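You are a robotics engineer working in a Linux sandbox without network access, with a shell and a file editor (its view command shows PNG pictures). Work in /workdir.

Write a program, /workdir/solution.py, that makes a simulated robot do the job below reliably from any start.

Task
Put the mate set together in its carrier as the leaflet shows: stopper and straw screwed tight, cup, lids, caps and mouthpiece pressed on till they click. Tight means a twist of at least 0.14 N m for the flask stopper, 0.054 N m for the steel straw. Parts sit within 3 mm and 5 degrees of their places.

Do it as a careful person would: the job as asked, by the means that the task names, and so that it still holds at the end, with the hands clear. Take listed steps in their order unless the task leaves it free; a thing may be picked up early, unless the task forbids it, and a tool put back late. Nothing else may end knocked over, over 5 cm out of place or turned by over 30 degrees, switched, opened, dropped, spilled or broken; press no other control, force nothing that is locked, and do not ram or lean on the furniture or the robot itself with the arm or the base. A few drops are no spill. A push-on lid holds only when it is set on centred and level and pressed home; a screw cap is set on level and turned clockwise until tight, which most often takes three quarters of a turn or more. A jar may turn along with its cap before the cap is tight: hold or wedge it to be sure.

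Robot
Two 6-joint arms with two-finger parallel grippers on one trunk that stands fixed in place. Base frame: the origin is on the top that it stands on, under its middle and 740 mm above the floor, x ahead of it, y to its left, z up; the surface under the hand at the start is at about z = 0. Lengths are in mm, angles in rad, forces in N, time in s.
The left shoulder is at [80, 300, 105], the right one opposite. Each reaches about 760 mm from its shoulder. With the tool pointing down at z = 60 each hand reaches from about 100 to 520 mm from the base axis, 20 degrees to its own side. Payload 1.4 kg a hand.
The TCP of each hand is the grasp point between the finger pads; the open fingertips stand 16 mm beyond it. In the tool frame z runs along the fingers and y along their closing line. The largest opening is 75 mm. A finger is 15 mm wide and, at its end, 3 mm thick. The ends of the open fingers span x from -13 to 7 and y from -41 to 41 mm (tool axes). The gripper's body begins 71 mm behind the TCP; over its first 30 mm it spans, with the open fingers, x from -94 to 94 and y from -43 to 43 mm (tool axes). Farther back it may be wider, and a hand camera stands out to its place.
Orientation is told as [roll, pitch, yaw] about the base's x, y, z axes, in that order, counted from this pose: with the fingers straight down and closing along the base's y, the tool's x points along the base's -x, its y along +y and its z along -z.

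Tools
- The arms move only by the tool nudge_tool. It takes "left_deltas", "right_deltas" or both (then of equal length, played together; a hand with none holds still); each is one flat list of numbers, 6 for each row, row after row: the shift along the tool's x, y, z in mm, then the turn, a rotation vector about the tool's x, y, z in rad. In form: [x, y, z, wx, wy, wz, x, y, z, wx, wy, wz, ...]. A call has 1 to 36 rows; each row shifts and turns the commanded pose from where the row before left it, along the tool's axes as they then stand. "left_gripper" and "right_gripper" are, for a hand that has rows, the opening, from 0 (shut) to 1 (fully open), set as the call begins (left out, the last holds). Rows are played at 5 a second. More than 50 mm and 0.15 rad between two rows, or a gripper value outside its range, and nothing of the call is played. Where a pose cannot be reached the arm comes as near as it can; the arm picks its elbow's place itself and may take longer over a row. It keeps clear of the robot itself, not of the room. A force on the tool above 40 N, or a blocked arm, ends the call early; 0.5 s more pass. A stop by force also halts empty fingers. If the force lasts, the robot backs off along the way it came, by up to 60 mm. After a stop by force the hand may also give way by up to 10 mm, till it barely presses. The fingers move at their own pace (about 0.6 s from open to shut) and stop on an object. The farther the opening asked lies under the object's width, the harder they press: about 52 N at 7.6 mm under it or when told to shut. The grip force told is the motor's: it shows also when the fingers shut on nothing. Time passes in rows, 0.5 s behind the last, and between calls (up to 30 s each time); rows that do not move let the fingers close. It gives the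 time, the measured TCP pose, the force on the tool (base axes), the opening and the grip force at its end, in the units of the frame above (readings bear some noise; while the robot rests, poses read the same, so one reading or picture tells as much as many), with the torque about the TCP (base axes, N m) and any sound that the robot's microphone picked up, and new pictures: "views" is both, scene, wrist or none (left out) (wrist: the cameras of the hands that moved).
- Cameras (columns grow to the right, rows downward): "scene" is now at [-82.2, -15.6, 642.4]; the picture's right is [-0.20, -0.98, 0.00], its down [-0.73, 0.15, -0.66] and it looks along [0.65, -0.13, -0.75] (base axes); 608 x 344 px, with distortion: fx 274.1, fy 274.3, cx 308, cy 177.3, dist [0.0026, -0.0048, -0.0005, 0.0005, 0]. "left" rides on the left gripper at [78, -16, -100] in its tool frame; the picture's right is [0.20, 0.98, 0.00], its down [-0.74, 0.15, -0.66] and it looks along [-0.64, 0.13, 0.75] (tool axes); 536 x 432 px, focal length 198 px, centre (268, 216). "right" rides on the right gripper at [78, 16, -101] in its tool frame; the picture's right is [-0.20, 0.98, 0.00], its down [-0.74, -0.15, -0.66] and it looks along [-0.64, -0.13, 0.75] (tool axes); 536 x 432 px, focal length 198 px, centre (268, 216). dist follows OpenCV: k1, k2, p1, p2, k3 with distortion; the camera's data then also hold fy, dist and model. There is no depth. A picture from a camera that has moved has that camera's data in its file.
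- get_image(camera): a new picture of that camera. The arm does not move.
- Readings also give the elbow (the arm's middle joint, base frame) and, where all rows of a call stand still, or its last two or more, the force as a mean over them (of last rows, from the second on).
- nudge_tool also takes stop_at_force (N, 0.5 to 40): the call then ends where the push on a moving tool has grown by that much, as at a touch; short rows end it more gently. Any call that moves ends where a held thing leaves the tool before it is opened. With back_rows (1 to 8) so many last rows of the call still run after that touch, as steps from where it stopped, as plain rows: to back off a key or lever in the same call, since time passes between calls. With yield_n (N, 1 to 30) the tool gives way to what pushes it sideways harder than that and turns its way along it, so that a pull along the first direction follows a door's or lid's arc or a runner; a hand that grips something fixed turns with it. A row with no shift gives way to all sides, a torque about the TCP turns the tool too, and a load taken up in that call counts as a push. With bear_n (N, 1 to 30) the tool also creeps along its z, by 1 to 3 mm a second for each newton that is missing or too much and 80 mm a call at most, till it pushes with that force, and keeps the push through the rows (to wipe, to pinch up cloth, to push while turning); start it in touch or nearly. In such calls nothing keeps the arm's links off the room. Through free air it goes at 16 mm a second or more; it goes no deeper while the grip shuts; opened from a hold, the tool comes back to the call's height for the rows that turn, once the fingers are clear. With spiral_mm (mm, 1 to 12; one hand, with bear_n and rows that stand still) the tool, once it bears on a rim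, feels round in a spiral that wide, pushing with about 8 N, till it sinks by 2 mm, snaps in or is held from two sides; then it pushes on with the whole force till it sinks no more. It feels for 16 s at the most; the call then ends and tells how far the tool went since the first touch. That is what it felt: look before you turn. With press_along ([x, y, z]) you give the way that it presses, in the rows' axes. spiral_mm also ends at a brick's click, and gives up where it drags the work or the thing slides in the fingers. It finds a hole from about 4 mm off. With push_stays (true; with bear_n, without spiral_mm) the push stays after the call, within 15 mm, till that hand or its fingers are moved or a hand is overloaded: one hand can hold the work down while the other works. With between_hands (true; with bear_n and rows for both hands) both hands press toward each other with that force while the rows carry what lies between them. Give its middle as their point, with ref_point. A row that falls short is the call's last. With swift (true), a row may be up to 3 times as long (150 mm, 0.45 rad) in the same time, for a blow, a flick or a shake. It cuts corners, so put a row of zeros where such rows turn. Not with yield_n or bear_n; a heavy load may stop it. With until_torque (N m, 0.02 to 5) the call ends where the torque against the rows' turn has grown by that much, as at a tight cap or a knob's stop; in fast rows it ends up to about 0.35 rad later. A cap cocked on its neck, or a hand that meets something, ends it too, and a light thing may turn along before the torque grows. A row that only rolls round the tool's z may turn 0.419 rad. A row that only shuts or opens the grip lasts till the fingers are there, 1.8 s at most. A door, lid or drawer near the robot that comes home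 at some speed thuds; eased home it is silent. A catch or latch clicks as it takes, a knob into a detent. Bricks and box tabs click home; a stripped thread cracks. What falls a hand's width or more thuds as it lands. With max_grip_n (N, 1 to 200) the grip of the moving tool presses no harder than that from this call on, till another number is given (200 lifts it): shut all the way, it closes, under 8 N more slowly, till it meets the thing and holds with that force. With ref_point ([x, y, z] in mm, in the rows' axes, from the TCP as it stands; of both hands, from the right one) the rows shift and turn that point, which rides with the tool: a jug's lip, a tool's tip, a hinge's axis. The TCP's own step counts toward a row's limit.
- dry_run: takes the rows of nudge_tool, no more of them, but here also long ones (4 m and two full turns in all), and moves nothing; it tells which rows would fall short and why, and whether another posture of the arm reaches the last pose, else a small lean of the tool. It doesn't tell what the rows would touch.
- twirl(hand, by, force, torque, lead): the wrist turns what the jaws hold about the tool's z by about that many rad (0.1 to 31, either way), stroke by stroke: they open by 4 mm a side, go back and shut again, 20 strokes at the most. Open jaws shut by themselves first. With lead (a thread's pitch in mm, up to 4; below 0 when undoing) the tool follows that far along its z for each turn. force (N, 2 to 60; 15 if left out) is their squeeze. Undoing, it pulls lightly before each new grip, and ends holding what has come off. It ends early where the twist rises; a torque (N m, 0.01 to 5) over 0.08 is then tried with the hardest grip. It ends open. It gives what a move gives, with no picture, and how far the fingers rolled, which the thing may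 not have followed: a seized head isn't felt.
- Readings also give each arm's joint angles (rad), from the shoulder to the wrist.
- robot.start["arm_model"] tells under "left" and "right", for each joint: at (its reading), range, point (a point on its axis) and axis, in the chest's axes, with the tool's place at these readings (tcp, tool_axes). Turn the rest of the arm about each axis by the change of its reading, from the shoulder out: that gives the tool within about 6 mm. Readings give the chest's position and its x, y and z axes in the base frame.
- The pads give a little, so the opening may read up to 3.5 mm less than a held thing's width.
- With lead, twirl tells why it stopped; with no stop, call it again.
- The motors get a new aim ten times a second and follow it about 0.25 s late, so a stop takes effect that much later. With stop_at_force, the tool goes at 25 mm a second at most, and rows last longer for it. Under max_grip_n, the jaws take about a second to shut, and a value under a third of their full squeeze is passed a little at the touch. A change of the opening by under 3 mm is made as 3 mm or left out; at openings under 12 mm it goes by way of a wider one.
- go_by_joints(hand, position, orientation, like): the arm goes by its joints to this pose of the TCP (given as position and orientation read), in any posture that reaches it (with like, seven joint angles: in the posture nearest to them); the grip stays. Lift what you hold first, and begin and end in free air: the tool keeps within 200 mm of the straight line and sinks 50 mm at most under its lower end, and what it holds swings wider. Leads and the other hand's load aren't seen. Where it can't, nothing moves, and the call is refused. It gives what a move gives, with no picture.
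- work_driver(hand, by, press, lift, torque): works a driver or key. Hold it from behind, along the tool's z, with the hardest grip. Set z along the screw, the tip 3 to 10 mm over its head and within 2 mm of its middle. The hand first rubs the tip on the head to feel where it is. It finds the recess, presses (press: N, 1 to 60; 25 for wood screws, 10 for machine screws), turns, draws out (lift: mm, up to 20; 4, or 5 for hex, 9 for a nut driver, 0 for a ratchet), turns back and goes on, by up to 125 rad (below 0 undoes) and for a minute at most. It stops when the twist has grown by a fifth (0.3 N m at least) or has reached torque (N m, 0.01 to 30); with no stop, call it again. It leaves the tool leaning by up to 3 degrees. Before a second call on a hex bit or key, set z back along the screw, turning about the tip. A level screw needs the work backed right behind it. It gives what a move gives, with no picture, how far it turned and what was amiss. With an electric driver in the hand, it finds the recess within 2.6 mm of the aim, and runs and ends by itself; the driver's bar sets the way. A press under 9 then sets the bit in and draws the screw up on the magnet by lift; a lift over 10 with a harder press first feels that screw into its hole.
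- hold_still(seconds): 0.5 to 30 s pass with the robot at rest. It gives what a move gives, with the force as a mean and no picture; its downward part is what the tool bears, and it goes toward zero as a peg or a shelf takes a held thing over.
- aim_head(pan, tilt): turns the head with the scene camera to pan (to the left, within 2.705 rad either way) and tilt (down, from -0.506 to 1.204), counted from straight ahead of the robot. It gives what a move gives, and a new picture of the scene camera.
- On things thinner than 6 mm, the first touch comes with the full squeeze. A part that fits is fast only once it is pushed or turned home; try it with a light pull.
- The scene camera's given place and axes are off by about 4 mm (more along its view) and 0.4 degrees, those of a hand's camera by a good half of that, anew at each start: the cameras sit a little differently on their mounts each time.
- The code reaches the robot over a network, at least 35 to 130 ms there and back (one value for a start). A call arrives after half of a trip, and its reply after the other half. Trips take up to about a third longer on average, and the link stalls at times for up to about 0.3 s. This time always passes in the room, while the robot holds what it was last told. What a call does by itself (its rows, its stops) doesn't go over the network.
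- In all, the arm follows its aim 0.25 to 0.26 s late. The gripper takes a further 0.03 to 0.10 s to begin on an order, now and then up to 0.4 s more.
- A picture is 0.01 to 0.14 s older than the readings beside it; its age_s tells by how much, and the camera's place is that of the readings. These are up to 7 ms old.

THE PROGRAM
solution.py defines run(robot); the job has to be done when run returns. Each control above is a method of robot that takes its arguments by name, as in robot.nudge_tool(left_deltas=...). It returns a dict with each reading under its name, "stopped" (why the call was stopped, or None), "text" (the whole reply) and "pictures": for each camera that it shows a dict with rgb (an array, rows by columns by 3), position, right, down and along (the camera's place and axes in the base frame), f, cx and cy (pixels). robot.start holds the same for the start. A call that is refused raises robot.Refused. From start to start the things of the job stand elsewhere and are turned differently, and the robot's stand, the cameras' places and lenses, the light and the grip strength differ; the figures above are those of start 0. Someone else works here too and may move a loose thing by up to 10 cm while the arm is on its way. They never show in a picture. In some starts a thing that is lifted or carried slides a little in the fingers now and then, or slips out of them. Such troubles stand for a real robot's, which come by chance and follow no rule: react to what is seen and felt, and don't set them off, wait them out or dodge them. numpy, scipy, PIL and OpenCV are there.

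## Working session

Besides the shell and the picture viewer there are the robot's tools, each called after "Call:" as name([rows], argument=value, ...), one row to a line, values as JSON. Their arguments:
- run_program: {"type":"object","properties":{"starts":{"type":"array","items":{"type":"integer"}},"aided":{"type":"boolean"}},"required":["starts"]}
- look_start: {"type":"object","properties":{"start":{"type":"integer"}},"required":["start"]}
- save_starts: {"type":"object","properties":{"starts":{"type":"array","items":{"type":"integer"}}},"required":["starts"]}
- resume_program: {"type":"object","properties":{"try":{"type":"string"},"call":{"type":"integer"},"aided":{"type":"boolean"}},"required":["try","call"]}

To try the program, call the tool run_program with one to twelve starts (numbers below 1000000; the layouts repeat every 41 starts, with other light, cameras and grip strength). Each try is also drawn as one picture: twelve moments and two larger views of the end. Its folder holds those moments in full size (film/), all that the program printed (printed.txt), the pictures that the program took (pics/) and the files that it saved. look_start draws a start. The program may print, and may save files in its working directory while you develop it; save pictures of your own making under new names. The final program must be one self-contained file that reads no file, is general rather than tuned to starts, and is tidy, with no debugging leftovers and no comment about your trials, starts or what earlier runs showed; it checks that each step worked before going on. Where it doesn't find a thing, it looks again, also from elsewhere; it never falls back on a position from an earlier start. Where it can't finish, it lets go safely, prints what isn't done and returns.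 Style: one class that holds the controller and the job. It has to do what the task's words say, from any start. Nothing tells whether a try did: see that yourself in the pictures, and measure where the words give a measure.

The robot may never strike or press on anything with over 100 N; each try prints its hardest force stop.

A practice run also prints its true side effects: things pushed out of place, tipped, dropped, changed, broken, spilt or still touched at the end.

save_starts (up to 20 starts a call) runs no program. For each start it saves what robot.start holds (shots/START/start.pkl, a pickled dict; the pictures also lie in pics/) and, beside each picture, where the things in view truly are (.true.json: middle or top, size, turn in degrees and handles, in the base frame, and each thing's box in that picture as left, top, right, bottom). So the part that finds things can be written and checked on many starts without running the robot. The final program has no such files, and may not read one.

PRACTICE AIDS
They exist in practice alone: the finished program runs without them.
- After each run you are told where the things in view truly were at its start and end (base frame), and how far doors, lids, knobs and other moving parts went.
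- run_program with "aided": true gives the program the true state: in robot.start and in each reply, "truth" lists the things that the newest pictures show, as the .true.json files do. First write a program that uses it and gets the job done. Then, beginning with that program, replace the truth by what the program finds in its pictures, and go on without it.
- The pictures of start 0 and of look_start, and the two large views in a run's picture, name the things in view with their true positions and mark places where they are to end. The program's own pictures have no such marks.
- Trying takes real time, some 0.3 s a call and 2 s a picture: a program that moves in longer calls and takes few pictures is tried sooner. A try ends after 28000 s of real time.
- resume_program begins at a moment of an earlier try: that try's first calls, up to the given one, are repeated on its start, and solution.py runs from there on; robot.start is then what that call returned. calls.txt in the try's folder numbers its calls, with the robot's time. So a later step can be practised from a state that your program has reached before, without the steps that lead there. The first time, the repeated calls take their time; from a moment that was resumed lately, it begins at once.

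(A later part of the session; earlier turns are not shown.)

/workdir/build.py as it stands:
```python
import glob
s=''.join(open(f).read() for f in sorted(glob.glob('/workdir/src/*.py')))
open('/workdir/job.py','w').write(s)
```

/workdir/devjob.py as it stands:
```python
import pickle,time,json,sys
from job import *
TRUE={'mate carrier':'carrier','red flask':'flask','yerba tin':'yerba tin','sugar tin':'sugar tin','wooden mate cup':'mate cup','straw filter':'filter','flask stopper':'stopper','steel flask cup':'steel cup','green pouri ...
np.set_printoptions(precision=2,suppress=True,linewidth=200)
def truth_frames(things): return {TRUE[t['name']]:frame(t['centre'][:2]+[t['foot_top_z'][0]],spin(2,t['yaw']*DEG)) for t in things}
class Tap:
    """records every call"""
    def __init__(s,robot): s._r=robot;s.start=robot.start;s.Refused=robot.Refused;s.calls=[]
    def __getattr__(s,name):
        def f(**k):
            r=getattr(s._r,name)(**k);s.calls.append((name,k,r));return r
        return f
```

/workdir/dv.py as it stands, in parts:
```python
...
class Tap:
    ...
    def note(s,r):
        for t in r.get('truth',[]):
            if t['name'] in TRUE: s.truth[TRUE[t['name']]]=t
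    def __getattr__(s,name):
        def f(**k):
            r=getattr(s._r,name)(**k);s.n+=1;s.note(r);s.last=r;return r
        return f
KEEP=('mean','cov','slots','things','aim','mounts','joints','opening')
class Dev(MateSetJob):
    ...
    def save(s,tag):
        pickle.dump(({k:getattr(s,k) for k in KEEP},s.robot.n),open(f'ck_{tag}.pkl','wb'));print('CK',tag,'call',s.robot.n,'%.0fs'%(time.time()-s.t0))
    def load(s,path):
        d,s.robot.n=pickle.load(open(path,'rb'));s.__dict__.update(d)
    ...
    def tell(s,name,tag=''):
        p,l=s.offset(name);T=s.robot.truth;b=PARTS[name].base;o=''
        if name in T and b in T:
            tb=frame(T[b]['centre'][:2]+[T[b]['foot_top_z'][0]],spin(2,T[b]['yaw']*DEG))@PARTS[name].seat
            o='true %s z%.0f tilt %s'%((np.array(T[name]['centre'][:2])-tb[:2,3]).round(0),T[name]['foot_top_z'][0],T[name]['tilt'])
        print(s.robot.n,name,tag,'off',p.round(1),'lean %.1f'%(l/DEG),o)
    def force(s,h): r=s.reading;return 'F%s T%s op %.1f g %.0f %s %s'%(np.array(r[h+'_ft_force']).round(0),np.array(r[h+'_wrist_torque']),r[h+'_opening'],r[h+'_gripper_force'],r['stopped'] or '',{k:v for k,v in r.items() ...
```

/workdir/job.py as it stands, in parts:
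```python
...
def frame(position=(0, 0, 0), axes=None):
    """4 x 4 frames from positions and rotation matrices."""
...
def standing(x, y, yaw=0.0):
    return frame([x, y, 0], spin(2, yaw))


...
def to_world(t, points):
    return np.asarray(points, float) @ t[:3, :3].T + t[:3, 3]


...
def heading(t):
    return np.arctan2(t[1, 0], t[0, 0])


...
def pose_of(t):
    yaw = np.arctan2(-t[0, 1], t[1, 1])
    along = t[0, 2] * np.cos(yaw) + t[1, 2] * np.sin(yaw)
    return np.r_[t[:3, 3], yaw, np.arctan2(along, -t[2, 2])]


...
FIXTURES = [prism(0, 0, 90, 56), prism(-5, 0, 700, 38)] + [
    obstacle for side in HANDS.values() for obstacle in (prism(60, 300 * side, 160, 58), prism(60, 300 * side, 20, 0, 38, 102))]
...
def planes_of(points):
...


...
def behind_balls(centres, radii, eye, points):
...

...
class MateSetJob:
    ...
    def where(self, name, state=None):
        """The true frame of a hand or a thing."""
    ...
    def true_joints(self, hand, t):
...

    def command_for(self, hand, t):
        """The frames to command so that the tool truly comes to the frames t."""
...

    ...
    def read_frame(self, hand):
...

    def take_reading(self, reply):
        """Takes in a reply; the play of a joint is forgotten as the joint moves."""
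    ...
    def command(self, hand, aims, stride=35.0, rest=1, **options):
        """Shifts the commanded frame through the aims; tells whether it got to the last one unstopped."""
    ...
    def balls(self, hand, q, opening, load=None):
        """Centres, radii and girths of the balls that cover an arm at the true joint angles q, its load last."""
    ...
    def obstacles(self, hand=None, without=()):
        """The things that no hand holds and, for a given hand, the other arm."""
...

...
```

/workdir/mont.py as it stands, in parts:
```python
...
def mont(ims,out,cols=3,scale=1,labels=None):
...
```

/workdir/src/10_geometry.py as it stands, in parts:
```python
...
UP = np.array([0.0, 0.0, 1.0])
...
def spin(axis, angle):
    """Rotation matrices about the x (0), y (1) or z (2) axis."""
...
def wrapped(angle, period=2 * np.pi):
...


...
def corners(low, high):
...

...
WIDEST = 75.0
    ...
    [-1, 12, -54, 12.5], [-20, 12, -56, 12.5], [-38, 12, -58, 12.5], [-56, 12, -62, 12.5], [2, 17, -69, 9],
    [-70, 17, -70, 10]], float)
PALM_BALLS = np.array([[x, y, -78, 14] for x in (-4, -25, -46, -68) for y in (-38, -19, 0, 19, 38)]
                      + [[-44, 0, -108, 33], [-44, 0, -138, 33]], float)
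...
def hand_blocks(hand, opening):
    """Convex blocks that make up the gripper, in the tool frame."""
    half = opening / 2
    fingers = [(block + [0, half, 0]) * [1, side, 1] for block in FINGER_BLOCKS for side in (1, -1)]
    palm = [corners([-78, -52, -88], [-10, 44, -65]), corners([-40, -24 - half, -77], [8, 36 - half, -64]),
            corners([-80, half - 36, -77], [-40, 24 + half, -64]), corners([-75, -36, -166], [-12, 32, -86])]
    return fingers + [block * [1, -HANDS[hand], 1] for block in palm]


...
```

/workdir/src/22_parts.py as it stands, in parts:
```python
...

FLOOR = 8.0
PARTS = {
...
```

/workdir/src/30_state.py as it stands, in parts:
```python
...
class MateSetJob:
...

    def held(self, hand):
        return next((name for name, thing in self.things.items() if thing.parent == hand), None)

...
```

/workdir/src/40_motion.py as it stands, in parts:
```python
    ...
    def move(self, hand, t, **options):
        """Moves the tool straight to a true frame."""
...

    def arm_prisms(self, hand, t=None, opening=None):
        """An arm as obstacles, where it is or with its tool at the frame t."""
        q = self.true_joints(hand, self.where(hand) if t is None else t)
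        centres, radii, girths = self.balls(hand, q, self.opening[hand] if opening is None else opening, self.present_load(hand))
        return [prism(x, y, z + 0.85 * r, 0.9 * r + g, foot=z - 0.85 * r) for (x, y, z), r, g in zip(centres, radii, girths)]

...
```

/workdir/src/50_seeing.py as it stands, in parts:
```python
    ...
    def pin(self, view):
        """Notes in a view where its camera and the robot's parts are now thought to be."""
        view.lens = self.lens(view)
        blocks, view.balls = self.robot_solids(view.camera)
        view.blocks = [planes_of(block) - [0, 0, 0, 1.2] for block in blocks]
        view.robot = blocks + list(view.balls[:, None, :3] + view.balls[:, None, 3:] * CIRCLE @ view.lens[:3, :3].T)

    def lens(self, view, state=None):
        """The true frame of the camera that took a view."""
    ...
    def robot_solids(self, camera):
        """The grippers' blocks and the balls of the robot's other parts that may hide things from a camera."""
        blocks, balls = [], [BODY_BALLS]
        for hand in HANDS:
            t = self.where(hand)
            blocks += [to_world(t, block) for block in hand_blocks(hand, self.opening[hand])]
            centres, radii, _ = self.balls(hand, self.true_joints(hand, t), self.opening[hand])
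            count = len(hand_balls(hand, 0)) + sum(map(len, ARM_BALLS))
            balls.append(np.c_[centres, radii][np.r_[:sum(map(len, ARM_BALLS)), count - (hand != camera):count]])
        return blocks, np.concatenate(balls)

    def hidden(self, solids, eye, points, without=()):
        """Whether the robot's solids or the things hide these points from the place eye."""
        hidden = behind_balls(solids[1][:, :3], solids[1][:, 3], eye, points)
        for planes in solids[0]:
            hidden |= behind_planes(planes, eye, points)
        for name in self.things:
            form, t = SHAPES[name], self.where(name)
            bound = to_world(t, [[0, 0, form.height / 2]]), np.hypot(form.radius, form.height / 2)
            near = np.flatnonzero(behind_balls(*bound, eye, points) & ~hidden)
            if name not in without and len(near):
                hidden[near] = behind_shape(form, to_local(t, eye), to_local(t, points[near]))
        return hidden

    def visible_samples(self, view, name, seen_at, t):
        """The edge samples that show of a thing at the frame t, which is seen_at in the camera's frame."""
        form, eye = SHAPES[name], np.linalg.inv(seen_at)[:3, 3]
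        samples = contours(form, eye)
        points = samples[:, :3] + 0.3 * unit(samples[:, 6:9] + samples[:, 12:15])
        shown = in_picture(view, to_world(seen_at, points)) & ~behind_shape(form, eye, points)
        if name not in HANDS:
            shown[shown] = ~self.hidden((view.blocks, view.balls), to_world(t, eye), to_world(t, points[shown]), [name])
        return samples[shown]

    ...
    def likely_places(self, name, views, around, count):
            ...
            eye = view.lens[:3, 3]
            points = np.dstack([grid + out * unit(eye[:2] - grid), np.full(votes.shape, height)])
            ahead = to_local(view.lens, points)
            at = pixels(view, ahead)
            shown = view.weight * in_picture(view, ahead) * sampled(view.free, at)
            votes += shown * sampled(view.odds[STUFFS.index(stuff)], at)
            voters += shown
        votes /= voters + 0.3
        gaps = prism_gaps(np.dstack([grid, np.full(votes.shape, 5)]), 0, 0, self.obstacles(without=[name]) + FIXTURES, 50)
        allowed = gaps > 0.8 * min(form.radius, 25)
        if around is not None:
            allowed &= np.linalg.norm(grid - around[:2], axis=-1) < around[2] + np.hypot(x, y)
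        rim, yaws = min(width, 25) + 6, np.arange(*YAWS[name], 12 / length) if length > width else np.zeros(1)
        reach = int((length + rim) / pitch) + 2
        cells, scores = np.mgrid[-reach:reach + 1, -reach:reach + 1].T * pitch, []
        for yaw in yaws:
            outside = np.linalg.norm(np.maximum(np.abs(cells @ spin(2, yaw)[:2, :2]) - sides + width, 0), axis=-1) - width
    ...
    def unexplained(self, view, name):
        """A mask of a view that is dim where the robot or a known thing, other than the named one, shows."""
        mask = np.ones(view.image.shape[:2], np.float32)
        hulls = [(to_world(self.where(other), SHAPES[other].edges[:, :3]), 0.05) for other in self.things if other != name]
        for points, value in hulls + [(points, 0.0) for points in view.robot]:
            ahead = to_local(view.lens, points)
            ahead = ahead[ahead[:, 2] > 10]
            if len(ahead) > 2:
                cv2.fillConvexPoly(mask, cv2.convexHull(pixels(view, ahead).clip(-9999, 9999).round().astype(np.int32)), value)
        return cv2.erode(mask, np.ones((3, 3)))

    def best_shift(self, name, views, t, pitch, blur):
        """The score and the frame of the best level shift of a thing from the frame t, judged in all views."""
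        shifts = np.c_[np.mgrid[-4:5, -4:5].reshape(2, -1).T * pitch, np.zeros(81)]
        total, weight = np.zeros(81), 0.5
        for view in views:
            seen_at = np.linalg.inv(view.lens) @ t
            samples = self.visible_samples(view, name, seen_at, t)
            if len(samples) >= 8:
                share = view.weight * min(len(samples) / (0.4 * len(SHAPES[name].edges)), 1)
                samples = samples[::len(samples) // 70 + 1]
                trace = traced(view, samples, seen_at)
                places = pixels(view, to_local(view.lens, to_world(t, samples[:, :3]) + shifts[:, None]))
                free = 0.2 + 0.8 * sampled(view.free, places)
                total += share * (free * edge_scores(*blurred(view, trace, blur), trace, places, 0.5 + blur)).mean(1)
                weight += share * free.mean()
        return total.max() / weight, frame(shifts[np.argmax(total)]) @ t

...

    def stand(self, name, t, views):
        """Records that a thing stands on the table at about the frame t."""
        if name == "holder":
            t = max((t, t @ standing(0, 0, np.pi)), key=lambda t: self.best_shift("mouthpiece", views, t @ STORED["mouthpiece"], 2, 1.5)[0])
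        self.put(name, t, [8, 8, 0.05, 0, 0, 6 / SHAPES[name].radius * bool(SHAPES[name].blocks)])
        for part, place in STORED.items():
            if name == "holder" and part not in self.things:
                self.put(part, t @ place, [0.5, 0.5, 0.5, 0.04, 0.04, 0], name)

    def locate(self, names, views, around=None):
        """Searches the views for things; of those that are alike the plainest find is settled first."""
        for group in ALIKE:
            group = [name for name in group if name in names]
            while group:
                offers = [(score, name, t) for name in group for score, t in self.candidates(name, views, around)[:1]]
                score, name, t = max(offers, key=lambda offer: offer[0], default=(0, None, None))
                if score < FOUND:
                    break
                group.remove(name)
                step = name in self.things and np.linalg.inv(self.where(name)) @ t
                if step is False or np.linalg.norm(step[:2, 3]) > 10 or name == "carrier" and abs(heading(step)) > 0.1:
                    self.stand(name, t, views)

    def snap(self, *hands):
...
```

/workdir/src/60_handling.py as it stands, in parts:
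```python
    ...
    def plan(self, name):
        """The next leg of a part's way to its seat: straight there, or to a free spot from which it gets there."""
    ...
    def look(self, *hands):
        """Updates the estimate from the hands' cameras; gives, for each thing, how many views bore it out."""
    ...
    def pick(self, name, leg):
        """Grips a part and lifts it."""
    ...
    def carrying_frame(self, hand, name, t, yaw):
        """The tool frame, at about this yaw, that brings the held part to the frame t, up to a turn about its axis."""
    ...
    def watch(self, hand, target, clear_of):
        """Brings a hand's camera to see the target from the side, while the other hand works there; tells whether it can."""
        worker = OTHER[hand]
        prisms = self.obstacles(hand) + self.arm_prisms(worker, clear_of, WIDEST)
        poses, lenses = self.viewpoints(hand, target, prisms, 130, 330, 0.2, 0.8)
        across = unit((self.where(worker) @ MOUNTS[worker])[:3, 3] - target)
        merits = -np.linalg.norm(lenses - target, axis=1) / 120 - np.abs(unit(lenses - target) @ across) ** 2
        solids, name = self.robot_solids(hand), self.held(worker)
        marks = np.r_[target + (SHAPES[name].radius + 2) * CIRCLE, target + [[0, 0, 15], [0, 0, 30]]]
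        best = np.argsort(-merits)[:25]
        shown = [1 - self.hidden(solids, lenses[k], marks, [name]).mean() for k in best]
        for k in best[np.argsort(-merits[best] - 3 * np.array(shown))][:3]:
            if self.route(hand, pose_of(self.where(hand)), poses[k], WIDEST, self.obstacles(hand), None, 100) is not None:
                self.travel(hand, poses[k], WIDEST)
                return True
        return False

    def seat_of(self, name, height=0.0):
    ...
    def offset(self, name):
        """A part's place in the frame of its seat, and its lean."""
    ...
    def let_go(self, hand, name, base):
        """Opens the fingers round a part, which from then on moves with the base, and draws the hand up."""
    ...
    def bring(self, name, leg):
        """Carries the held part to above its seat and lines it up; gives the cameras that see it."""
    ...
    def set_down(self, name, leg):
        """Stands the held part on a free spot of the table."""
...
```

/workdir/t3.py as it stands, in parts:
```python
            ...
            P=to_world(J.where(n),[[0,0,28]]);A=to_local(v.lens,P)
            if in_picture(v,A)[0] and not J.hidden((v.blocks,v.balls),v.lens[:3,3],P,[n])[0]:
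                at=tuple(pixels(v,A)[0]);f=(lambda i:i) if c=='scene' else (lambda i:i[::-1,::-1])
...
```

```bash
cd /workdir; python - <<'E'
s=open('src/50_seeing.py').read()
s=s.replace('''        blocks, view.balls = self.robot_solids(view.camera)
        view.blocks = [planes_of(block) - [0, 0, 0, 1.2] for block in blocks]
        view.robot = blocks + list(view.balls[:, None, :3] + view.balls[:, None, 3:] * CIRCLE @ view.lens[:3, :3].T)
''','''        view.robot = self.robot_solids(view.camera)
''')
s=s.replace('''        return blocks, np.concatenate(balls)
''','''        return SimpleNamespace(blocks=blocks, planes=[planes_of(block) - [0, 0, 0, 1.2] for block in blocks], balls=np.concatenate(balls))
''')
s=s.replace("behind_balls(solids[1][:, :3], solids[1][:, 3], eye, points)","behind_balls(solids.balls[:, :3], solids.balls[:, 3], eye, points)").replace("in solids[0]:","in solids.planes:").replace("(view.blocks, view.balls)","view.robot")
s=s.replace('''        for points, value in hulls + [(points, 0.0) for points in view.robot]:
''','''        balls = view.robot.balls[:, None]
        hulls += [(points, 0.0) for points in view.robot.blocks + list(balls[..., :3] + balls[..., 3:] * CIRCLE @ view.lens[:3, :3].T)]
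        for points, value in hulls:
''')
s=s.replace('''    def stand(self, name, t, views):
        """Records that a thing stands on the table at about the frame t."""
        if name == "holder":
            t = max((t, t @ standing(0, 0, np.pi)), key=lambda t: self.best_shift("mouthpiece", views, t @ STORED["mouthpiece"], 2, 1.5)[0])
''','''    def stand(self, name, t):
        """Records that a thing stands on the table at about the frame t."""
''').replace('''                step = name in self.things and np.linalg.inv(self.where(name)) @ t
                if step is False or np.linalg.norm(step[:2, 3]) > 10 or name == "carrier" and abs(heading(step)) > 0.1:
                    self.stand(name, t, views)
''','''                if name == "holder":
                    t = max((t, t @ standing(0, 0, np.pi)),
                            key=lambda t: self.best_shift("mouthpiece", views, t @ STORED["mouthpiece"], 2, 1.5)[0])
                marks = np.c_[[0, 60 * (SHAPES[name].radius > 50)], np.zeros((2, 2))]
                if name not in self.things or np.abs(to_world(t, marks) - to_world(self.where(name), marks)).max() > 10:
                    self.stand(name, t)
''')
s=s.replace('''    def best_shift(self, name, views, t, pitch, blur):''','''    def best_shift(self, name, views, t, pitch, blur):''')
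s=s.replace('''                if name == "holder":
                    t = max(''','''                if name == "holder":
                    self.things.pop("mouthpiece", None)
                    t = max(''')
s=s.replace('''                    self.stand(name, t)
''','''                    self.stand(name, t)
''')
open('src/50_seeing.py','w').write(s)
E
grep -n "def stand" -A32 src/50_seeing.py
```

```text
206:    def stand(self, name, t):
207-        """Records that a thing stands on the table at about the frame t."""
208-        self.put(name, t, [8, 8, 0.05, 0, 0, 6 / SHAPES[name].radius * bool(SHAPES[name].blocks)])
209-        for part, place in STORED.items():
210-            if name == "holder" and part not in self.things:
211-                self.put(part, t @ place, [0.5, 0.5, 0.5, 0.04, 0.04, 0], name)
212-
213-    def locate(self, names, views, around=None):
214-        """Searches the views for things; of those that are alike the plainest find is settled first."""
215-        for group in ALIKE:
216-            group = [name for name in group if name in names]
217-            while group:
218-                offers = [(score, name, t) for name in group for score, t in self.candidates(name, views, around)[:1]]
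219-                score, name, t = max(offers, key=lambda offer: offer[0], default=(0, None, None))
220-                if score < FOUND:
221-                    break
222-                group.remove(name)
223-                if name == "holder":
224-                    self.things.pop("mouthpiece", None)
225-                    t = max((t, t @ standing(0, 0, np.pi)),
226-                            key=lambda t: self.best_shift("mouthpiece", views, t @ STORED["mouthpiece"], 2, 1.5)[0])
227-                marks = np.c_[[0, 60 * (SHAPES[name].radius > 50)], np.zeros((2, 2))]
228-                if name not in self.things or np.abs(to_world(t, marks) - to_world(self.where(name), marks)).max() > 10:
229-                    self.stand(name, t)
230-
231-    def snap(self, *hands):
232-        """Views from the cameras of these hands."""
233-        reply = self.take_reading(self.robot.nudge_tool(views="wrist", **{hand + "_deltas": [0.0] * 6 for hand in hands}))
234-        return [self.view_from(hand, reply["pictures"][hand]) for hand in hands]
235-
236-    def overview(self, pan, tilt=0.9):
237-        return self.view_from("scene", self.take_reading(self.robot.aim_head(pan=pan, tilt=tilt))["pictures"]["scene"])
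238-
```

```bash
cd /workdir; python - <<'E'
s=open('src/50_seeing.py').read()
s=s.replace('''                    self.things.pop("mouthpiece", None)
''','')
s=s.replace("self.obstacles(without=[name]) + FIXTURES, 50)","self.obstacles(without=self.family(name)) + FIXTURES, 50)")
s=s.replace("for other in self.things if other != name]","for other in set(self.things) - set(self.family(name))]")
s=s.replace('''a known thing, other than the named one, shows."""''','''a known thing outside the named one's family shows."""''')
s=s.replace("to_world(t, points[shown]), [name])","to_world(t, points[shown]), without or [name])")
s=s.replace("def visible_samples(self, view, name, seen_at, t):","def visible_samples(self, view, name, seen_at, t, without=None):")
s=s.replace('''            samples = self.visible_samples(view, name, seen_at, t)
            if len(samples) >= 8:
                share''','''            samples = self.visible_samples(view, name, seen_at, t, self.family(name))
            if len(samples) >= 8:
                share''')
open('src/50_seeing.py','w').write(s)
s=open('src/30_state.py').read()
s=s.replace('''    def held(self, hand):''','''    def family(self, name):
        """A thing and all that moves with it."""
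        return [name] + [member for child, thing in self.things.items() if thing.parent == name for member in self.family(child)]

    def held(self, hand):''')
open('src/30_state.py','w').write(s)
E
python build.py; sed -i "s/(v.blocks,v.balls)/v.robot/" t3.py t4.py; sed -i "s/if k not in('t'/XX/; s/not k.startswith(('left_','right_','chest','head'))/not k.startswith(('left_','right_','chest','head','left joints','right joints'))/" dv.py
```

```text
(no output)
```

Call:
run_program(starts=[0], aided=true)

```text
start 0: the program ran to its end; ended at 422 s after 224 calls; force stops 0; side effects: none; picture: runs/011_start0/film.png
truly, at the start (base frame, mm): mate carrier middle [239.0, -145.0, 37.0], turned -82.0 degrees; red flask middle [608.0, 150.0, 93.0], turned -174.0 degrees; yerba tin middle [319.0, 141.0, 50.0], turned -108.0 degrees; sugar tin middle [524.0, -549.0, 39.0], turned 8.0 degrees; wooden mate cup middle [383.0, -258.0, 44.0], turned -99.0 degrees; straw filter middle [364.0, -11.0, 26.0], turned 33.0 degrees; flask stopper middle [505.0, 247.0, 16.0], turned -27.0 degrees; steel flask cup middle [377.0, 55.0, 27.0], turned 104.0 degrees; green pouring lid middle [543.0, 339.0, 21.0], turned -67.0 degrees; green spout cap middle [451.0, 42.0, 9.0], turned -159.0 degrees; yellow pouring lid middle [421.0, -75.0, 21.0], turned 120.0 degrees; yellow spout cap middle [463.0, -324.0, 9.0], turned -69.0 degrees; steel straw middle [353.0, -457.0, 72.0], turned -112.0 degrees; blue mouthpiece middle [334.0, -503.0, 42.0], turned -112.0 degrees; straw holder middle [353.0, -457.0, 20.0], turned -22.0 degrees; leaflet middle [652.0, -155.0, 133.0], turned -92.0 degrees
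truly, at the end (base frame, mm): mate carrier middle [239.0, -145.0, 37.0], turned -82.0 degrees; red flask middle [222.0, -22.0, 107.0], turned 140.0 degrees; yerba tin middle [240.0, -113.0, 76.0], turned -128.0 degrees; sugar tin middle [243.0, -170.0, 53.0], turned 69.0 degrees; wooden mate cup middle [251.0, -237.0, 58.0], turned -31.0 degrees; straw filter middle [260.0, -289.0, 40.0], turned -82.0 degrees; flask stopper middle [505.0, 247.0, 16.0], turned -27.0 degrees; steel flask cup middle [414.0, 4.0, 27.0], turned 103.0 degrees; green pouring lid middle [543.0, 339.0, 21.0], turned -67.0 degrees; green spout cap middle [451.0, 42.0, 9.0], turned -159.0 degrees; yellow pouring lid middle [421.0, -75.0, 21.0], turned 120.0 degrees; yellow spout cap middle [463.0, -324.0, 9.0], turned -69.0 degrees; steel straw middle [353.0, -457.0, 72.0], turned -112.0 degrees; blue mouthpiece middle [334.0, -503.0, 42.0], turned -112.0 degrees; straw holder middle [353.0, -457.0, 20.0], turned -22.0 degrees; leaflet middle [652.0, -155.0, 133.0], turned -92.0 degrees
CK survey call 25 65s
16 3 5 5 4 4 4 4 4 5 4 4 4 5 4 3 2
sugar tin right [ 525.8 -544.2   68.    -0.5    0.4] F[-2.  1. -2.] T[-0.03  0.01  0.  ] op 43.5 g 25  
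59 sugar tin ['right', 'left'] off [ 0.1 -0.  31.1] lean 0.3 true [ 1. -0.] z40 tilt 0
60 sugar tin F[-3. -2. 12.] T[0.04 0.18 0.04] op 43.5 g 25   off [ 0.  -0.   4.9] lean 0.4 true [-0. -0.] z14 tilt 0
64 sugar tin end off [ 0.3 -0.8  5.2] lean 0.3 true [-0. -0.] z14 tilt 0
CK sugar_tin call 64 131s
yerba tin left [318.4 144.5  85.   -0.5   0.3] F[-0.  0. -2.] T[-0.03 -0.02  0.  ] op 53.1 g 25  
93 yerba tin ['left', 'right'] off [-21.5   2.9  30.2] lean 3.5 true [ 0. 18.] z36 tilt 4
94 yerba tin F[-2.  3. 14.] T[ 0.13 -0.11  0.19] op 53.1 g 26   off [-6.7  3.  27.8] lean 2.1 true [ 2. 13.] z34 tilt 7
98 yerba tin end off [-7.5  4.3 29.7] lean 2.3 true [ -3. -14.] z16 tilt 22
CK yerba_tin call 98 194s
flask left [608.  154.9 135.   -0.3   0.8] F[-4.  2. -5.] T[-0.02 -0.07 -0.02] op 57.3 g 52  
144 flask ['left', 'right'] off [ 0.3 -0.  30. ] lean 0.2 true [0. 0.] z36 tilt 2
145 flask F[-0.  0.  5.] T[0.2  0.11 0.04] op 57.0 g 52   off [16.2  4.   8.2] lean 3.3 true [ 3. -6.] z13 tilt 4
149 flask end off [16.7  4.   8.9] lean 3.4 true [ 0. -1.] z14 tilt 0
CK flask call 149 275s
filter right [364.5  -7.3  54.    1.6   0.3] F[ 0.  0. -1.] T[ 0.03 -0.01  0.  ] op 13.1 g 24  
180 filter ['right', 'left'] off [-0.1  0.4 30.7] lean 0.2 true [1. 1.] z39 tilt 0
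181 filter F[-1.  0. 14.] T[ 0.    0.1  -0.01] op 13.1 g 23   off [-0.2  1.2  5.1] lean 0.5 true [1. 1.] z14 tilt 1
185 filter end off [-0.5  1.1  5.5] lean 0.4 true [1. 1.] z14 tilt 0
CK filter call 185 335s
mate cup right [ 385.5 -255.3   66.     0.1    0.3] F[ 0. -1. -3.] T[ 0.   -0.03  0.03] op 55.0 g 24  
219 mate cup ['right', 'left'] off [ 0.3  0.1 30.1] lean 0.1 true [0. 1.] z38 tilt 0
220 mate cup F[ 0. -0. 13.] T[0.03 0.2  0.  ] op 55.0 g 24   off [-0.5  0.   5.1] lean 0.7 true [-1. -0.] z14 tilt 0
224 mate cup end off [-0.7  0.1  5.6] lean 0.7 true [-1. -0.] z14 tilt 0
CK mate_cup call 224 396s
```

```bash
cd /workdir; cat > vs.py <<'E'
import sys,glob,cv2
from mont import mont
d=glob.glob('runs/%s*'%sys.argv[1])[0];a,b=int(sys.argv[2]),int(sys.argv[3]);cols=int(sys.argv[4]) if len(sys.argv)>4 else 3;sc=float(sys.argv[5]) if len(sys.argv)>5 else 1
F=[f for f in sorted(glob.glob(d+'/o*.jpg')) if a<=int(f.split('/o')[-1].split('_')[0])<=b]
mont([cv2.imread(f)[...,::-1] for f in F],'v/a.png',cols,sc,[f.split('/o')[-1][:-4] for f in F])
for l in open(d+'/fits.txt'):
    if a<=int(l.split()[0])<=b: print(l.strip()[:330])
E
python vs.py 011 75 84 3
```

```text
81 left leaflet:19/0.84/1.0 carrier:91/0.86/1.3 yerba tin:162/0.62/0.2 steel cup:50/0.54/0.9 mate cup:130/0.88/1.4 green lid:107/0.62/0.6 filter:73/0.74/0.6 yellow lid:89/0.72/0.2 holder:53/0.55/1.0 stopper:93/0.80/0.3 yellow cap:38/0.96/0.7
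84 left leaflet:29/0.88/2.3 carrier:104/0.86/2.5 yerba tin:162/0.70/1.1 sugar tin:14/0.55/0.1! steel cup:80/0.46/1.0! mate cup:68/0.82/0.9 holder:61/0.59/0.8 yellow lid:98/0.75/0.1 filter:80/0.63/1.3 straw:13/0.48/0.2! green cap:21/0.86/0.8
84 right carrier:121/0.58/1.7 yerba tin:107/0.60/0.7 sugar tin:120/0.52/0.8 flask:148/0.85/0.5 yellow lid:95/0.69/1.2 steel cup:94/0.83/0.5 filter:77/0.61/0.3 green lid:83/0.48/0.7! stopper:94/0.68/0.6 green cap:37/0.91/0.9
```

View /workdir/v/a.png

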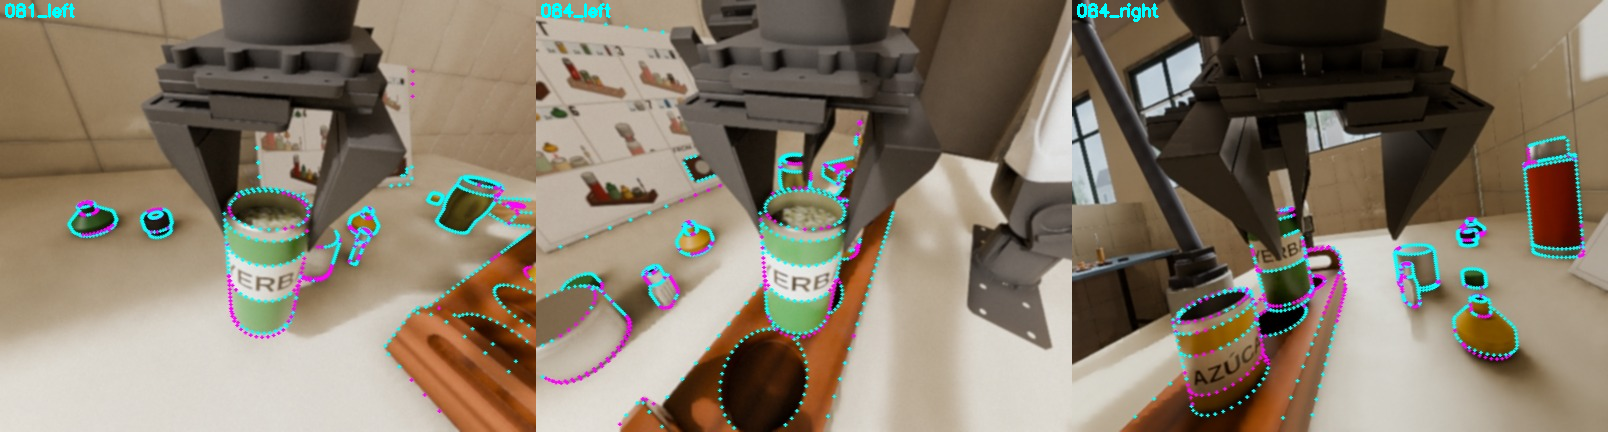

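```bash
cd /workdir; python vs.py 011 85 98 4 .8; sed -n 84,99p runs/011_start0/calls.txt | cut -c1-200
```

```text
86 left leaflet:27/0.85/1.2 carrier:102/0.86/1.0 yerba tin:162/0.70/0.7 sugar tin:15/0.54/0.3! steel cup:70/0.52/1.2! mate cup:61/0.81/0.7 holder:61/0.61/0.5 yellow lid:98/0.71/0.2 filter:78/0.63/1.6 straw:32/0.60/0.7 green cap:22/0.80/0.6
86 right carrier:122/0.59/1.8 yerba tin:101/0.63/0.5 sugar tin:121/0.55/0.4 flask:147/0.81/0.5 yellow lid:95/0.68/0.9 steel cup:93/0.82/0.5 filter:76/0.57/0.4 green lid:85/0.47/0.7! stopper:92/0.63/0.6 green cap:38/0.93/1.0
88 left carrier:102/0.87/0.4 leaflet:27/0.89/1.0 yerba tin:162/0.71/0.6 sugar tin:15/0.54/0.3! steel cup:69/0.54/1.3 mate cup:62/0.82/0.8 holder:61/0.59/0.4 yellow lid:98/0.76/0.3 filter:78/0.68/1.2 straw:47/0.43/0.8! green cap:22/0.83/0.5
88 right carrier:121/0.58/1.0 yerba tin:101/0.61/0.4 sugar tin:121/0.50/0.6! flask:146/0.84/1.9 yellow lid:95/0.65/1.0 steel cup:92/0.82/0.7 filter:76/0.56/0.6 green lid:85/0.53/0.3 stopper:94/0.67/0.4 green cap:38/0.91/1.2
90 left carrier:102/0.86/0.3 leaflet:27/0.83/1.1 yerba tin:162/0.71/0.6 sugar tin:15/0.54/0.3! steel cup:68/0.53/0.8 mate cup:61/0.80/0.5 holder:61/0.59/0.1 yellow lid:98/0.78/0.1 filter:78/0.63/1.0 straw:47/0.47/0.6! green cap:22/0.81/0.5
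90 right carrier:121/0.60/0.8 yerba tin:101/0.63/0.4 sugar tin:121/0.51/0.4! flask:147/0.84/0.7 yellow lid:95/0.68/0.5 steel cup:93/0.82/0.6 filter:76/0.56/0.5 green lid:85/0.53/0.2 stopper:94/0.69/0.3 green cap:38/0.92/1.0
92 left carrier:101/0.88/0.7 leaflet:28/0.92/1.1 yerba tin:162/0.71/0.6 sugar tin:13/0.56/0.3! steel cup:66/0.55/0.7 mate cup:57/0.81/0.4 holder:61/0.57/0.1 yellow lid:98/0.77/0.5 filter:78/0.69/0.9 straw:49/0.48/0.6! green cap:22/0.78/0.3
92 right carrier:120/0.60/0.7 yerba tin:100/0.58/0.3 sugar tin:121/0.52/0.3 flask:148/0.85/0.5 yellow lid:95/0.66/0.4 steel cup:93/0.83/0.4 filter:76/0.56/0.5 green lid:85/0.52/0.2! stopper:93/0.70/0.4 green cap:38/0.93/0.9
98 left leaflet:34/0.91/0.7 carrier:110/0.73/1.2 yerba tin:177/0.13/0.4! sugar tin:51/0.24/0.8! steel cup:59/0.46/1.4! mate cup:85/0.83/1.0 holder:72/0.58/0.5 yellow lid:97/0.74/0.5 filter:78/0.71/0.6 straw:102/0.54/0.7 green cap:23/0.89/1.0 mouthpiece:54/0.60/1.0
98 right carrier:121/0.52/2.3 yerba tin:111/0.16/1.6! sugar tin:121/0.66/1.8 flask:145/0.81/0.7 yellow lid:95/0.74/0.3 steel cup:94/0.80/0.5 filter:74/0.67/0.6 green lid:85/0.51/0.6! stopper:92/0.67/0.3 green cap:38/0.95/0.8
84 187.3 s nudge_tool
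85 188.9 s nudge_tool
86 189.7 s nudge_tool
87 191.3 s nudge_tool
88 192.1 s nudge_tool
89 193.7 s nudge_tool
90 194.5 s nudge_tool
91 196.2 s nudge_tool
92 197.0 s nudge_tool
93 198.7 s nudge_tool
94 200.9 s nudge_tool
95 202.1 s nudge_tool
96 203.3 s nudge_tool
97 204.7 s nudge_tool
98 205.4 s nudge_tool
99 213.8 s nudge_tool
```

View /workdir/v/a.png

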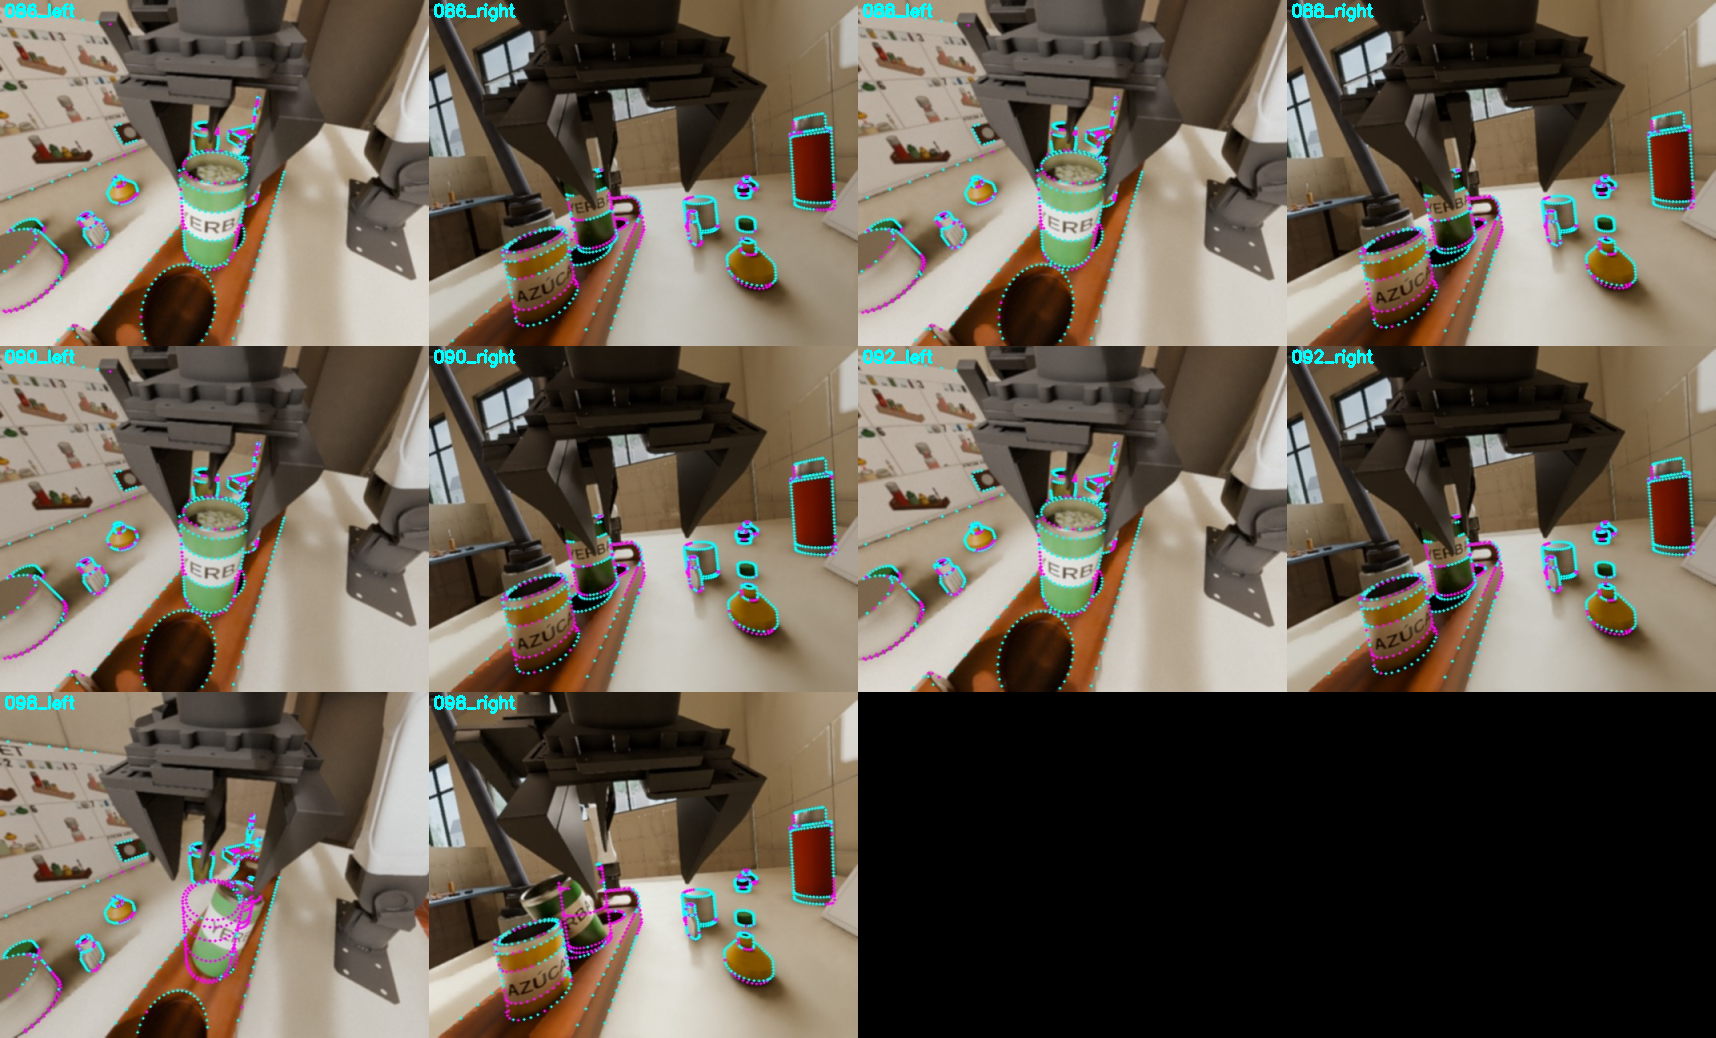

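```bash
cd /workdir; python - <<'E'
s=open('dv.py').read()
s=s.replace("s.note(r);s.last=r;return r","s.note(r);s.last=r\n            with open('replies.txt','a') as f: print(s.n,name,{a:(b if not a.endswith('deltas') else len(b)//6) for a,b in k.items()},'|',' ; '.join('%s %s'%(a,b) for a,b in r.items() if a not in('text','pictures','truth') and not a.startswith(('chest','head','left joints','right joints'))),file=f)\n            return r")
open('dv.py','w').write(s)
E
cat > solution.py <<'E'
import sys
sys.path.insert(0,'/workdir')
from dv import *
def run(robot):
    J=Dev(robot);J.load('/workdir/runs/011_start0/ck_sugar_tin.pkl');J.take_reading(robot.start)
    for h in HANDS: J.aim[h]=J.read_frame(h);print(pose_of(J.where(h)))
    def gap():
        (a,ra,_),(b,rb,_)=[J.balls(h,J.true_joints(h,J.where(h)),J.opening[h]) for h in HANDS]
        d=np.linalg.norm(a[:,None]-b,axis=-1)-ra[:,None]-rb;i,j=np.unravel_index(d.argmin(),d.shape);return d.min(),i,j,a[i],b[j]
    print(gap())
    r=robot.dry_run(left_deltas=[-25,0,0,0,0,0]);print(r['text'])
    t=J.read_frame('left');J.command('left',[frame([0,-20,10])@t]);print(J.reading['text'][:900]);print(J.read_frame('left')[:3,3]-t[:3,3],gap())
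E
```

```text
(no output)
```

Call:
resume_program(try="011_start0", call=84, aided=true)

```text
start 0: the program ran to its end; ended at 188 s after 2 calls; force stops 0; side effects: ms yerba is still touched; picture: runs/012_start0/film.png
truly, at the start (base frame, mm): mate carrier middle [239.0, -145.0, 37.0], turned -82.0 degrees; red flask middle [608.0, 150.0, 93.0], turned -174.0 degrees; yerba tin middle [319.0, 141.0, 50.0], turned -108.0 degrees; sugar tin middle [524.0, -549.0, 39.0], turned 8.0 degrees; wooden mate cup middle [383.0, -258.0, 44.0], turned -99.0 degrees; straw filter middle [364.0, -11.0, 26.0], turned 33.0 degrees; flask stopper middle [505.0, 247.0, 16.0], turned -27.0 degrees; steel flask cup middle [377.0, 55.0, 27.0], turned 104.0 degrees; green pouring lid middle [543.0, 339.0, 21.0], turned -67.0 degrees; green spout cap middle [451.0, 42.0, 9.0], turned -159.0 degrees; yellow pouring lid middle [421.0, -75.0, 21.0], turned 120.0 degrees; yellow spout cap middle [463.0, -324.0, 9.0], turned -69.0 degrees; steel straw middle [353.0, -457.0, 72.0], turned -112.0 degrees; blue mouthpiece middle [334.0, -503.0, 42.0], turned -112.0 degrees; straw holder middle [353.0, -457.0, 20.0], turned -22.0 degrees; leaflet middle [652.0, -155.0, 133.0], turned -92.0 degrees
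truly, at the end (base frame, mm): mate carrier middle [239.0, -145.0, 37.0], turned -82.0 degrees; red flask middle [608.0, 150.0, 93.0], turned -174.0 degrees; yerba tin middle [227.0, -69.0, 100.0], turned -141.0 degrees; sugar tin middle [242.0, -169.0, 53.0], turned 72.0 degrees; wooden mate cup middle [383.0, -258.0, 44.0], turned -99.0 degrees; straw filter middle [364.0, -11.0, 26.0], turned 33.0 degrees; flask stopper middle [505.0, 247.0, 16.0], turned -27.0 degrees; steel flask cup middle [377.0, 55.0, 27.0], turned 104.0 degrees; green pouring lid middle [543.0, 339.0, 21.0], turned -67.0 degrees; green spout cap middle [451.0, 42.0, 9.0], turned -159.0 degrees; yellow pouring lid middle [421.0, -75.0, 21.0], turned 120.0 degrees; yellow spout cap middle [463.0, -324.0, 9.0], turned -69.0 degrees; steel straw middle [353.0, -457.0, 72.0], turned -112.0 degrees; leaflet middle [652.0, -155.0, 133.0], turned -92.0 degrees; straw holder middle [353.0, -457.0, 20.0], turned -22.0 degrees
[232.28 -77.96 133.25  -1.13   0.23]
[ 327.57 -142.85  126.43    2.01    0.8 ]
(np.float64(29.28165016201101), np.int64(85), np.int64(43), array([ 251.69, -122.36,  224.68]), array([ 281.52, -166.45,  226.87]))
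every row is in reach
t: 188.4
left_position: [215.4, -92.8, 142.3]
left_orientation: [0.009, -0.195, -1.089]
left_ft_force: [-3.9, 18.2, -9.0]
left_wrist_torque: [-0.8, 0.12, 0.3]
left_opening: 53.1
left_gripper_force: 25.4
left_joint angles: [1.196, 0.635, 0.0, 0.899, 1.414, 1.6, 0.103]
left_elbow: [125.1, 136.0, 318.0]
right_position: [334.8, -146.4, 124.9]
right_orientation: [-0.058, -0.791, 2.106]
right_ft_force: [-2.1, -8.9, 1.3]
right_wrist_torque: [1.07, 0.24, 0.55]
right_opening: 74.9
right_gripper_force: 0.2
right_joint angles: [0.234, 0.246, 0.0, 1.628, 1.487, 0.803, -1.937]
right_elbow: [142.2, -281.2, 361.1]
left joints allow a turn about the tool's z of: [0.175, -1.92]
chest position: [-0.1, -0.1, 104.9]
chest axes: [[1.0, 0.0, 0.0], [0.0, 1.0, 0.0], [0.0, 0.0, 1.0]]
head pan, tilt: [0.002, 0.899]
[-3.   3.6  2.7] (np.float64(28.751431237826218), np.int64(85), np.int64(43), array([ 253.28, -127.55,  223.67]), array([ 283.58, -170.73,  223.68]))
```

```bash
cd /workdir; ls runs/012_start0 runs/012_start0/film; python -c "
import cv2;i=cv2.imread('runs/012_start0/film.png');print(i.shape)"
```

```text
runs/012_start0:
calls.txt
film
film.png
pics
printed.txt
replies.txt
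solution.py

runs/012_start0/film:
00_0s.png
01_15s.png
02_35s.png
03_48s.png
04_59s.png
05_72s.png
06_98s.png
07_123s.png
08_137s.png
09_156s.png
10_179s.png
11_188s.png
(1000, 1280, 3)
```

View /workdir/runs/012_start0/film.png

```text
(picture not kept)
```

```bash
cd /workdir; python - <<'E'
s=open('src/10_geometry.py').read()
s=s.replace("for x in (-4, -25, -46, -68) for y","for x in (-4, -23, -43, -63, -82) for y").replace("    [-70, 17, -70, 10]], float)","    [-70, 17, -70, 10], [-85, 17, -74, 10]], float)")
s=s.replace("corners([-78, -52, -88], [-10, 44, -65])","corners([-88, -52, -88], [-10, 44, -65])").replace("corners([-80, half - 36, -77], [-40, 24 + half, -64])","corners([-92, half - 36, -77], [-40, 24 + half, -64])")
open('src/10_geometry.py','w').write(s)
s=open('src/22_parts.py').read()
s=s.replace("FLOOR = 8.0","FLOOR = 14.0")
open('src/22_parts.py','w').write(s)
s=open('src/40_motion.py').read()
s=s.replace('''    def arm_prisms(self, hand, t=None, opening=None):
        """An arm as obstacles, where it is or with its tool at the frame t."""''','''    def arm_prisms(self, hand, t=None, opening=None, margin=8.0):
        """An arm as obstacles, where it is or with its tool at the frame t."""''').replace("for (x, y, z), r, g in zip(centres, radii, girths)]","for (x, y, z), r, g in zip(centres, radii + margin, girths)]")
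open('src/40_motion.py','w').write(s)
s=open('src/60_handling.py').read()
s=s.replace("prisms = self.obstacles(hand) + self.arm_prisms(worker, clear_of, WIDEST)","prisms = self.obstacles() + self.arm_prisms(worker, margin=30) + self.arm_prisms(worker, clear_of, WIDEST, 30)")
s+='''
    def lower(self, name, leg, beyond):
        """Lowers the held part onto its seat, aiming somewhat beyond it; gives the height that is left."""
        self.move(leg.hand, self.carrying_frame(leg.hand, name, self.seat_of(name, -beyond), leg.place[3]), stride=5)
        return self.offset(name)[0][2]

    def ease(self, hand):
        """Takes the push off a hand that bears on something."""
        self.command(hand, [self.read_frame(hand)])

    def stroke(self, hand, axis, turn, sink=0.0, **options):
        """Turns the tool clockwise about the z axis of a frame, aiming lower by sink; tells how far it got."""
        start = np.linalg.inv(axis) @ self.where(hand)
        angles = np.linspace(0, turn, int(abs(turn) / 0.1) + 2)[1:]
        aims = axis @ frame(np.outer(angles * 0 - sink, UP), spin(2, -angles)) @ start
        self.command(hand, self.command_for(hand, aims), **options)
        return wrapped(-heading(np.linalg.inv(axis) @ self.where(hand) @ np.linalg.inv(start)) - turn / 2) + turn / 2

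    def downward(self, hand):
        return [float(v) for v in -self.where(hand)[2, :3]]
'''
open('src/60_handling.py','w').write(s)
E
python build.py; cat > solution.py <<'E'
import sys
sys.path.insert(0,'/workdir')
from dv import *
def run(robot):
    J=Dev(robot);J.load('/workdir/runs/011_start0/ck_survey.pkl');J.take_reading(robot.start)
    for n in ['sugar tin','yerba tin','flask','filter','mate cup','straw']:
        while 1:
            leg=J.plan(n);h=leg.hand;J.pick(n,leg);print(n,h,leg.pick.round(1),leg.place.round(1),J.force(h))
            if leg.seated: break
            J.set_down(n,leg)
        cams=J.bring(n,leg);J.tell(n,cams)
        if n=='straw': J.save('strawup');pickle.dump((leg,cams),open('leg.pkl','wb'));break
        J.lower(n,leg,5);J.tell(n,J.force(h))
        J.ease(h);J.let_go(h,n,'carrier');J.look(*cams);J.tell(n,'end');J.save(n.replace(' ','_'))
E
```

```text
(no output)
```

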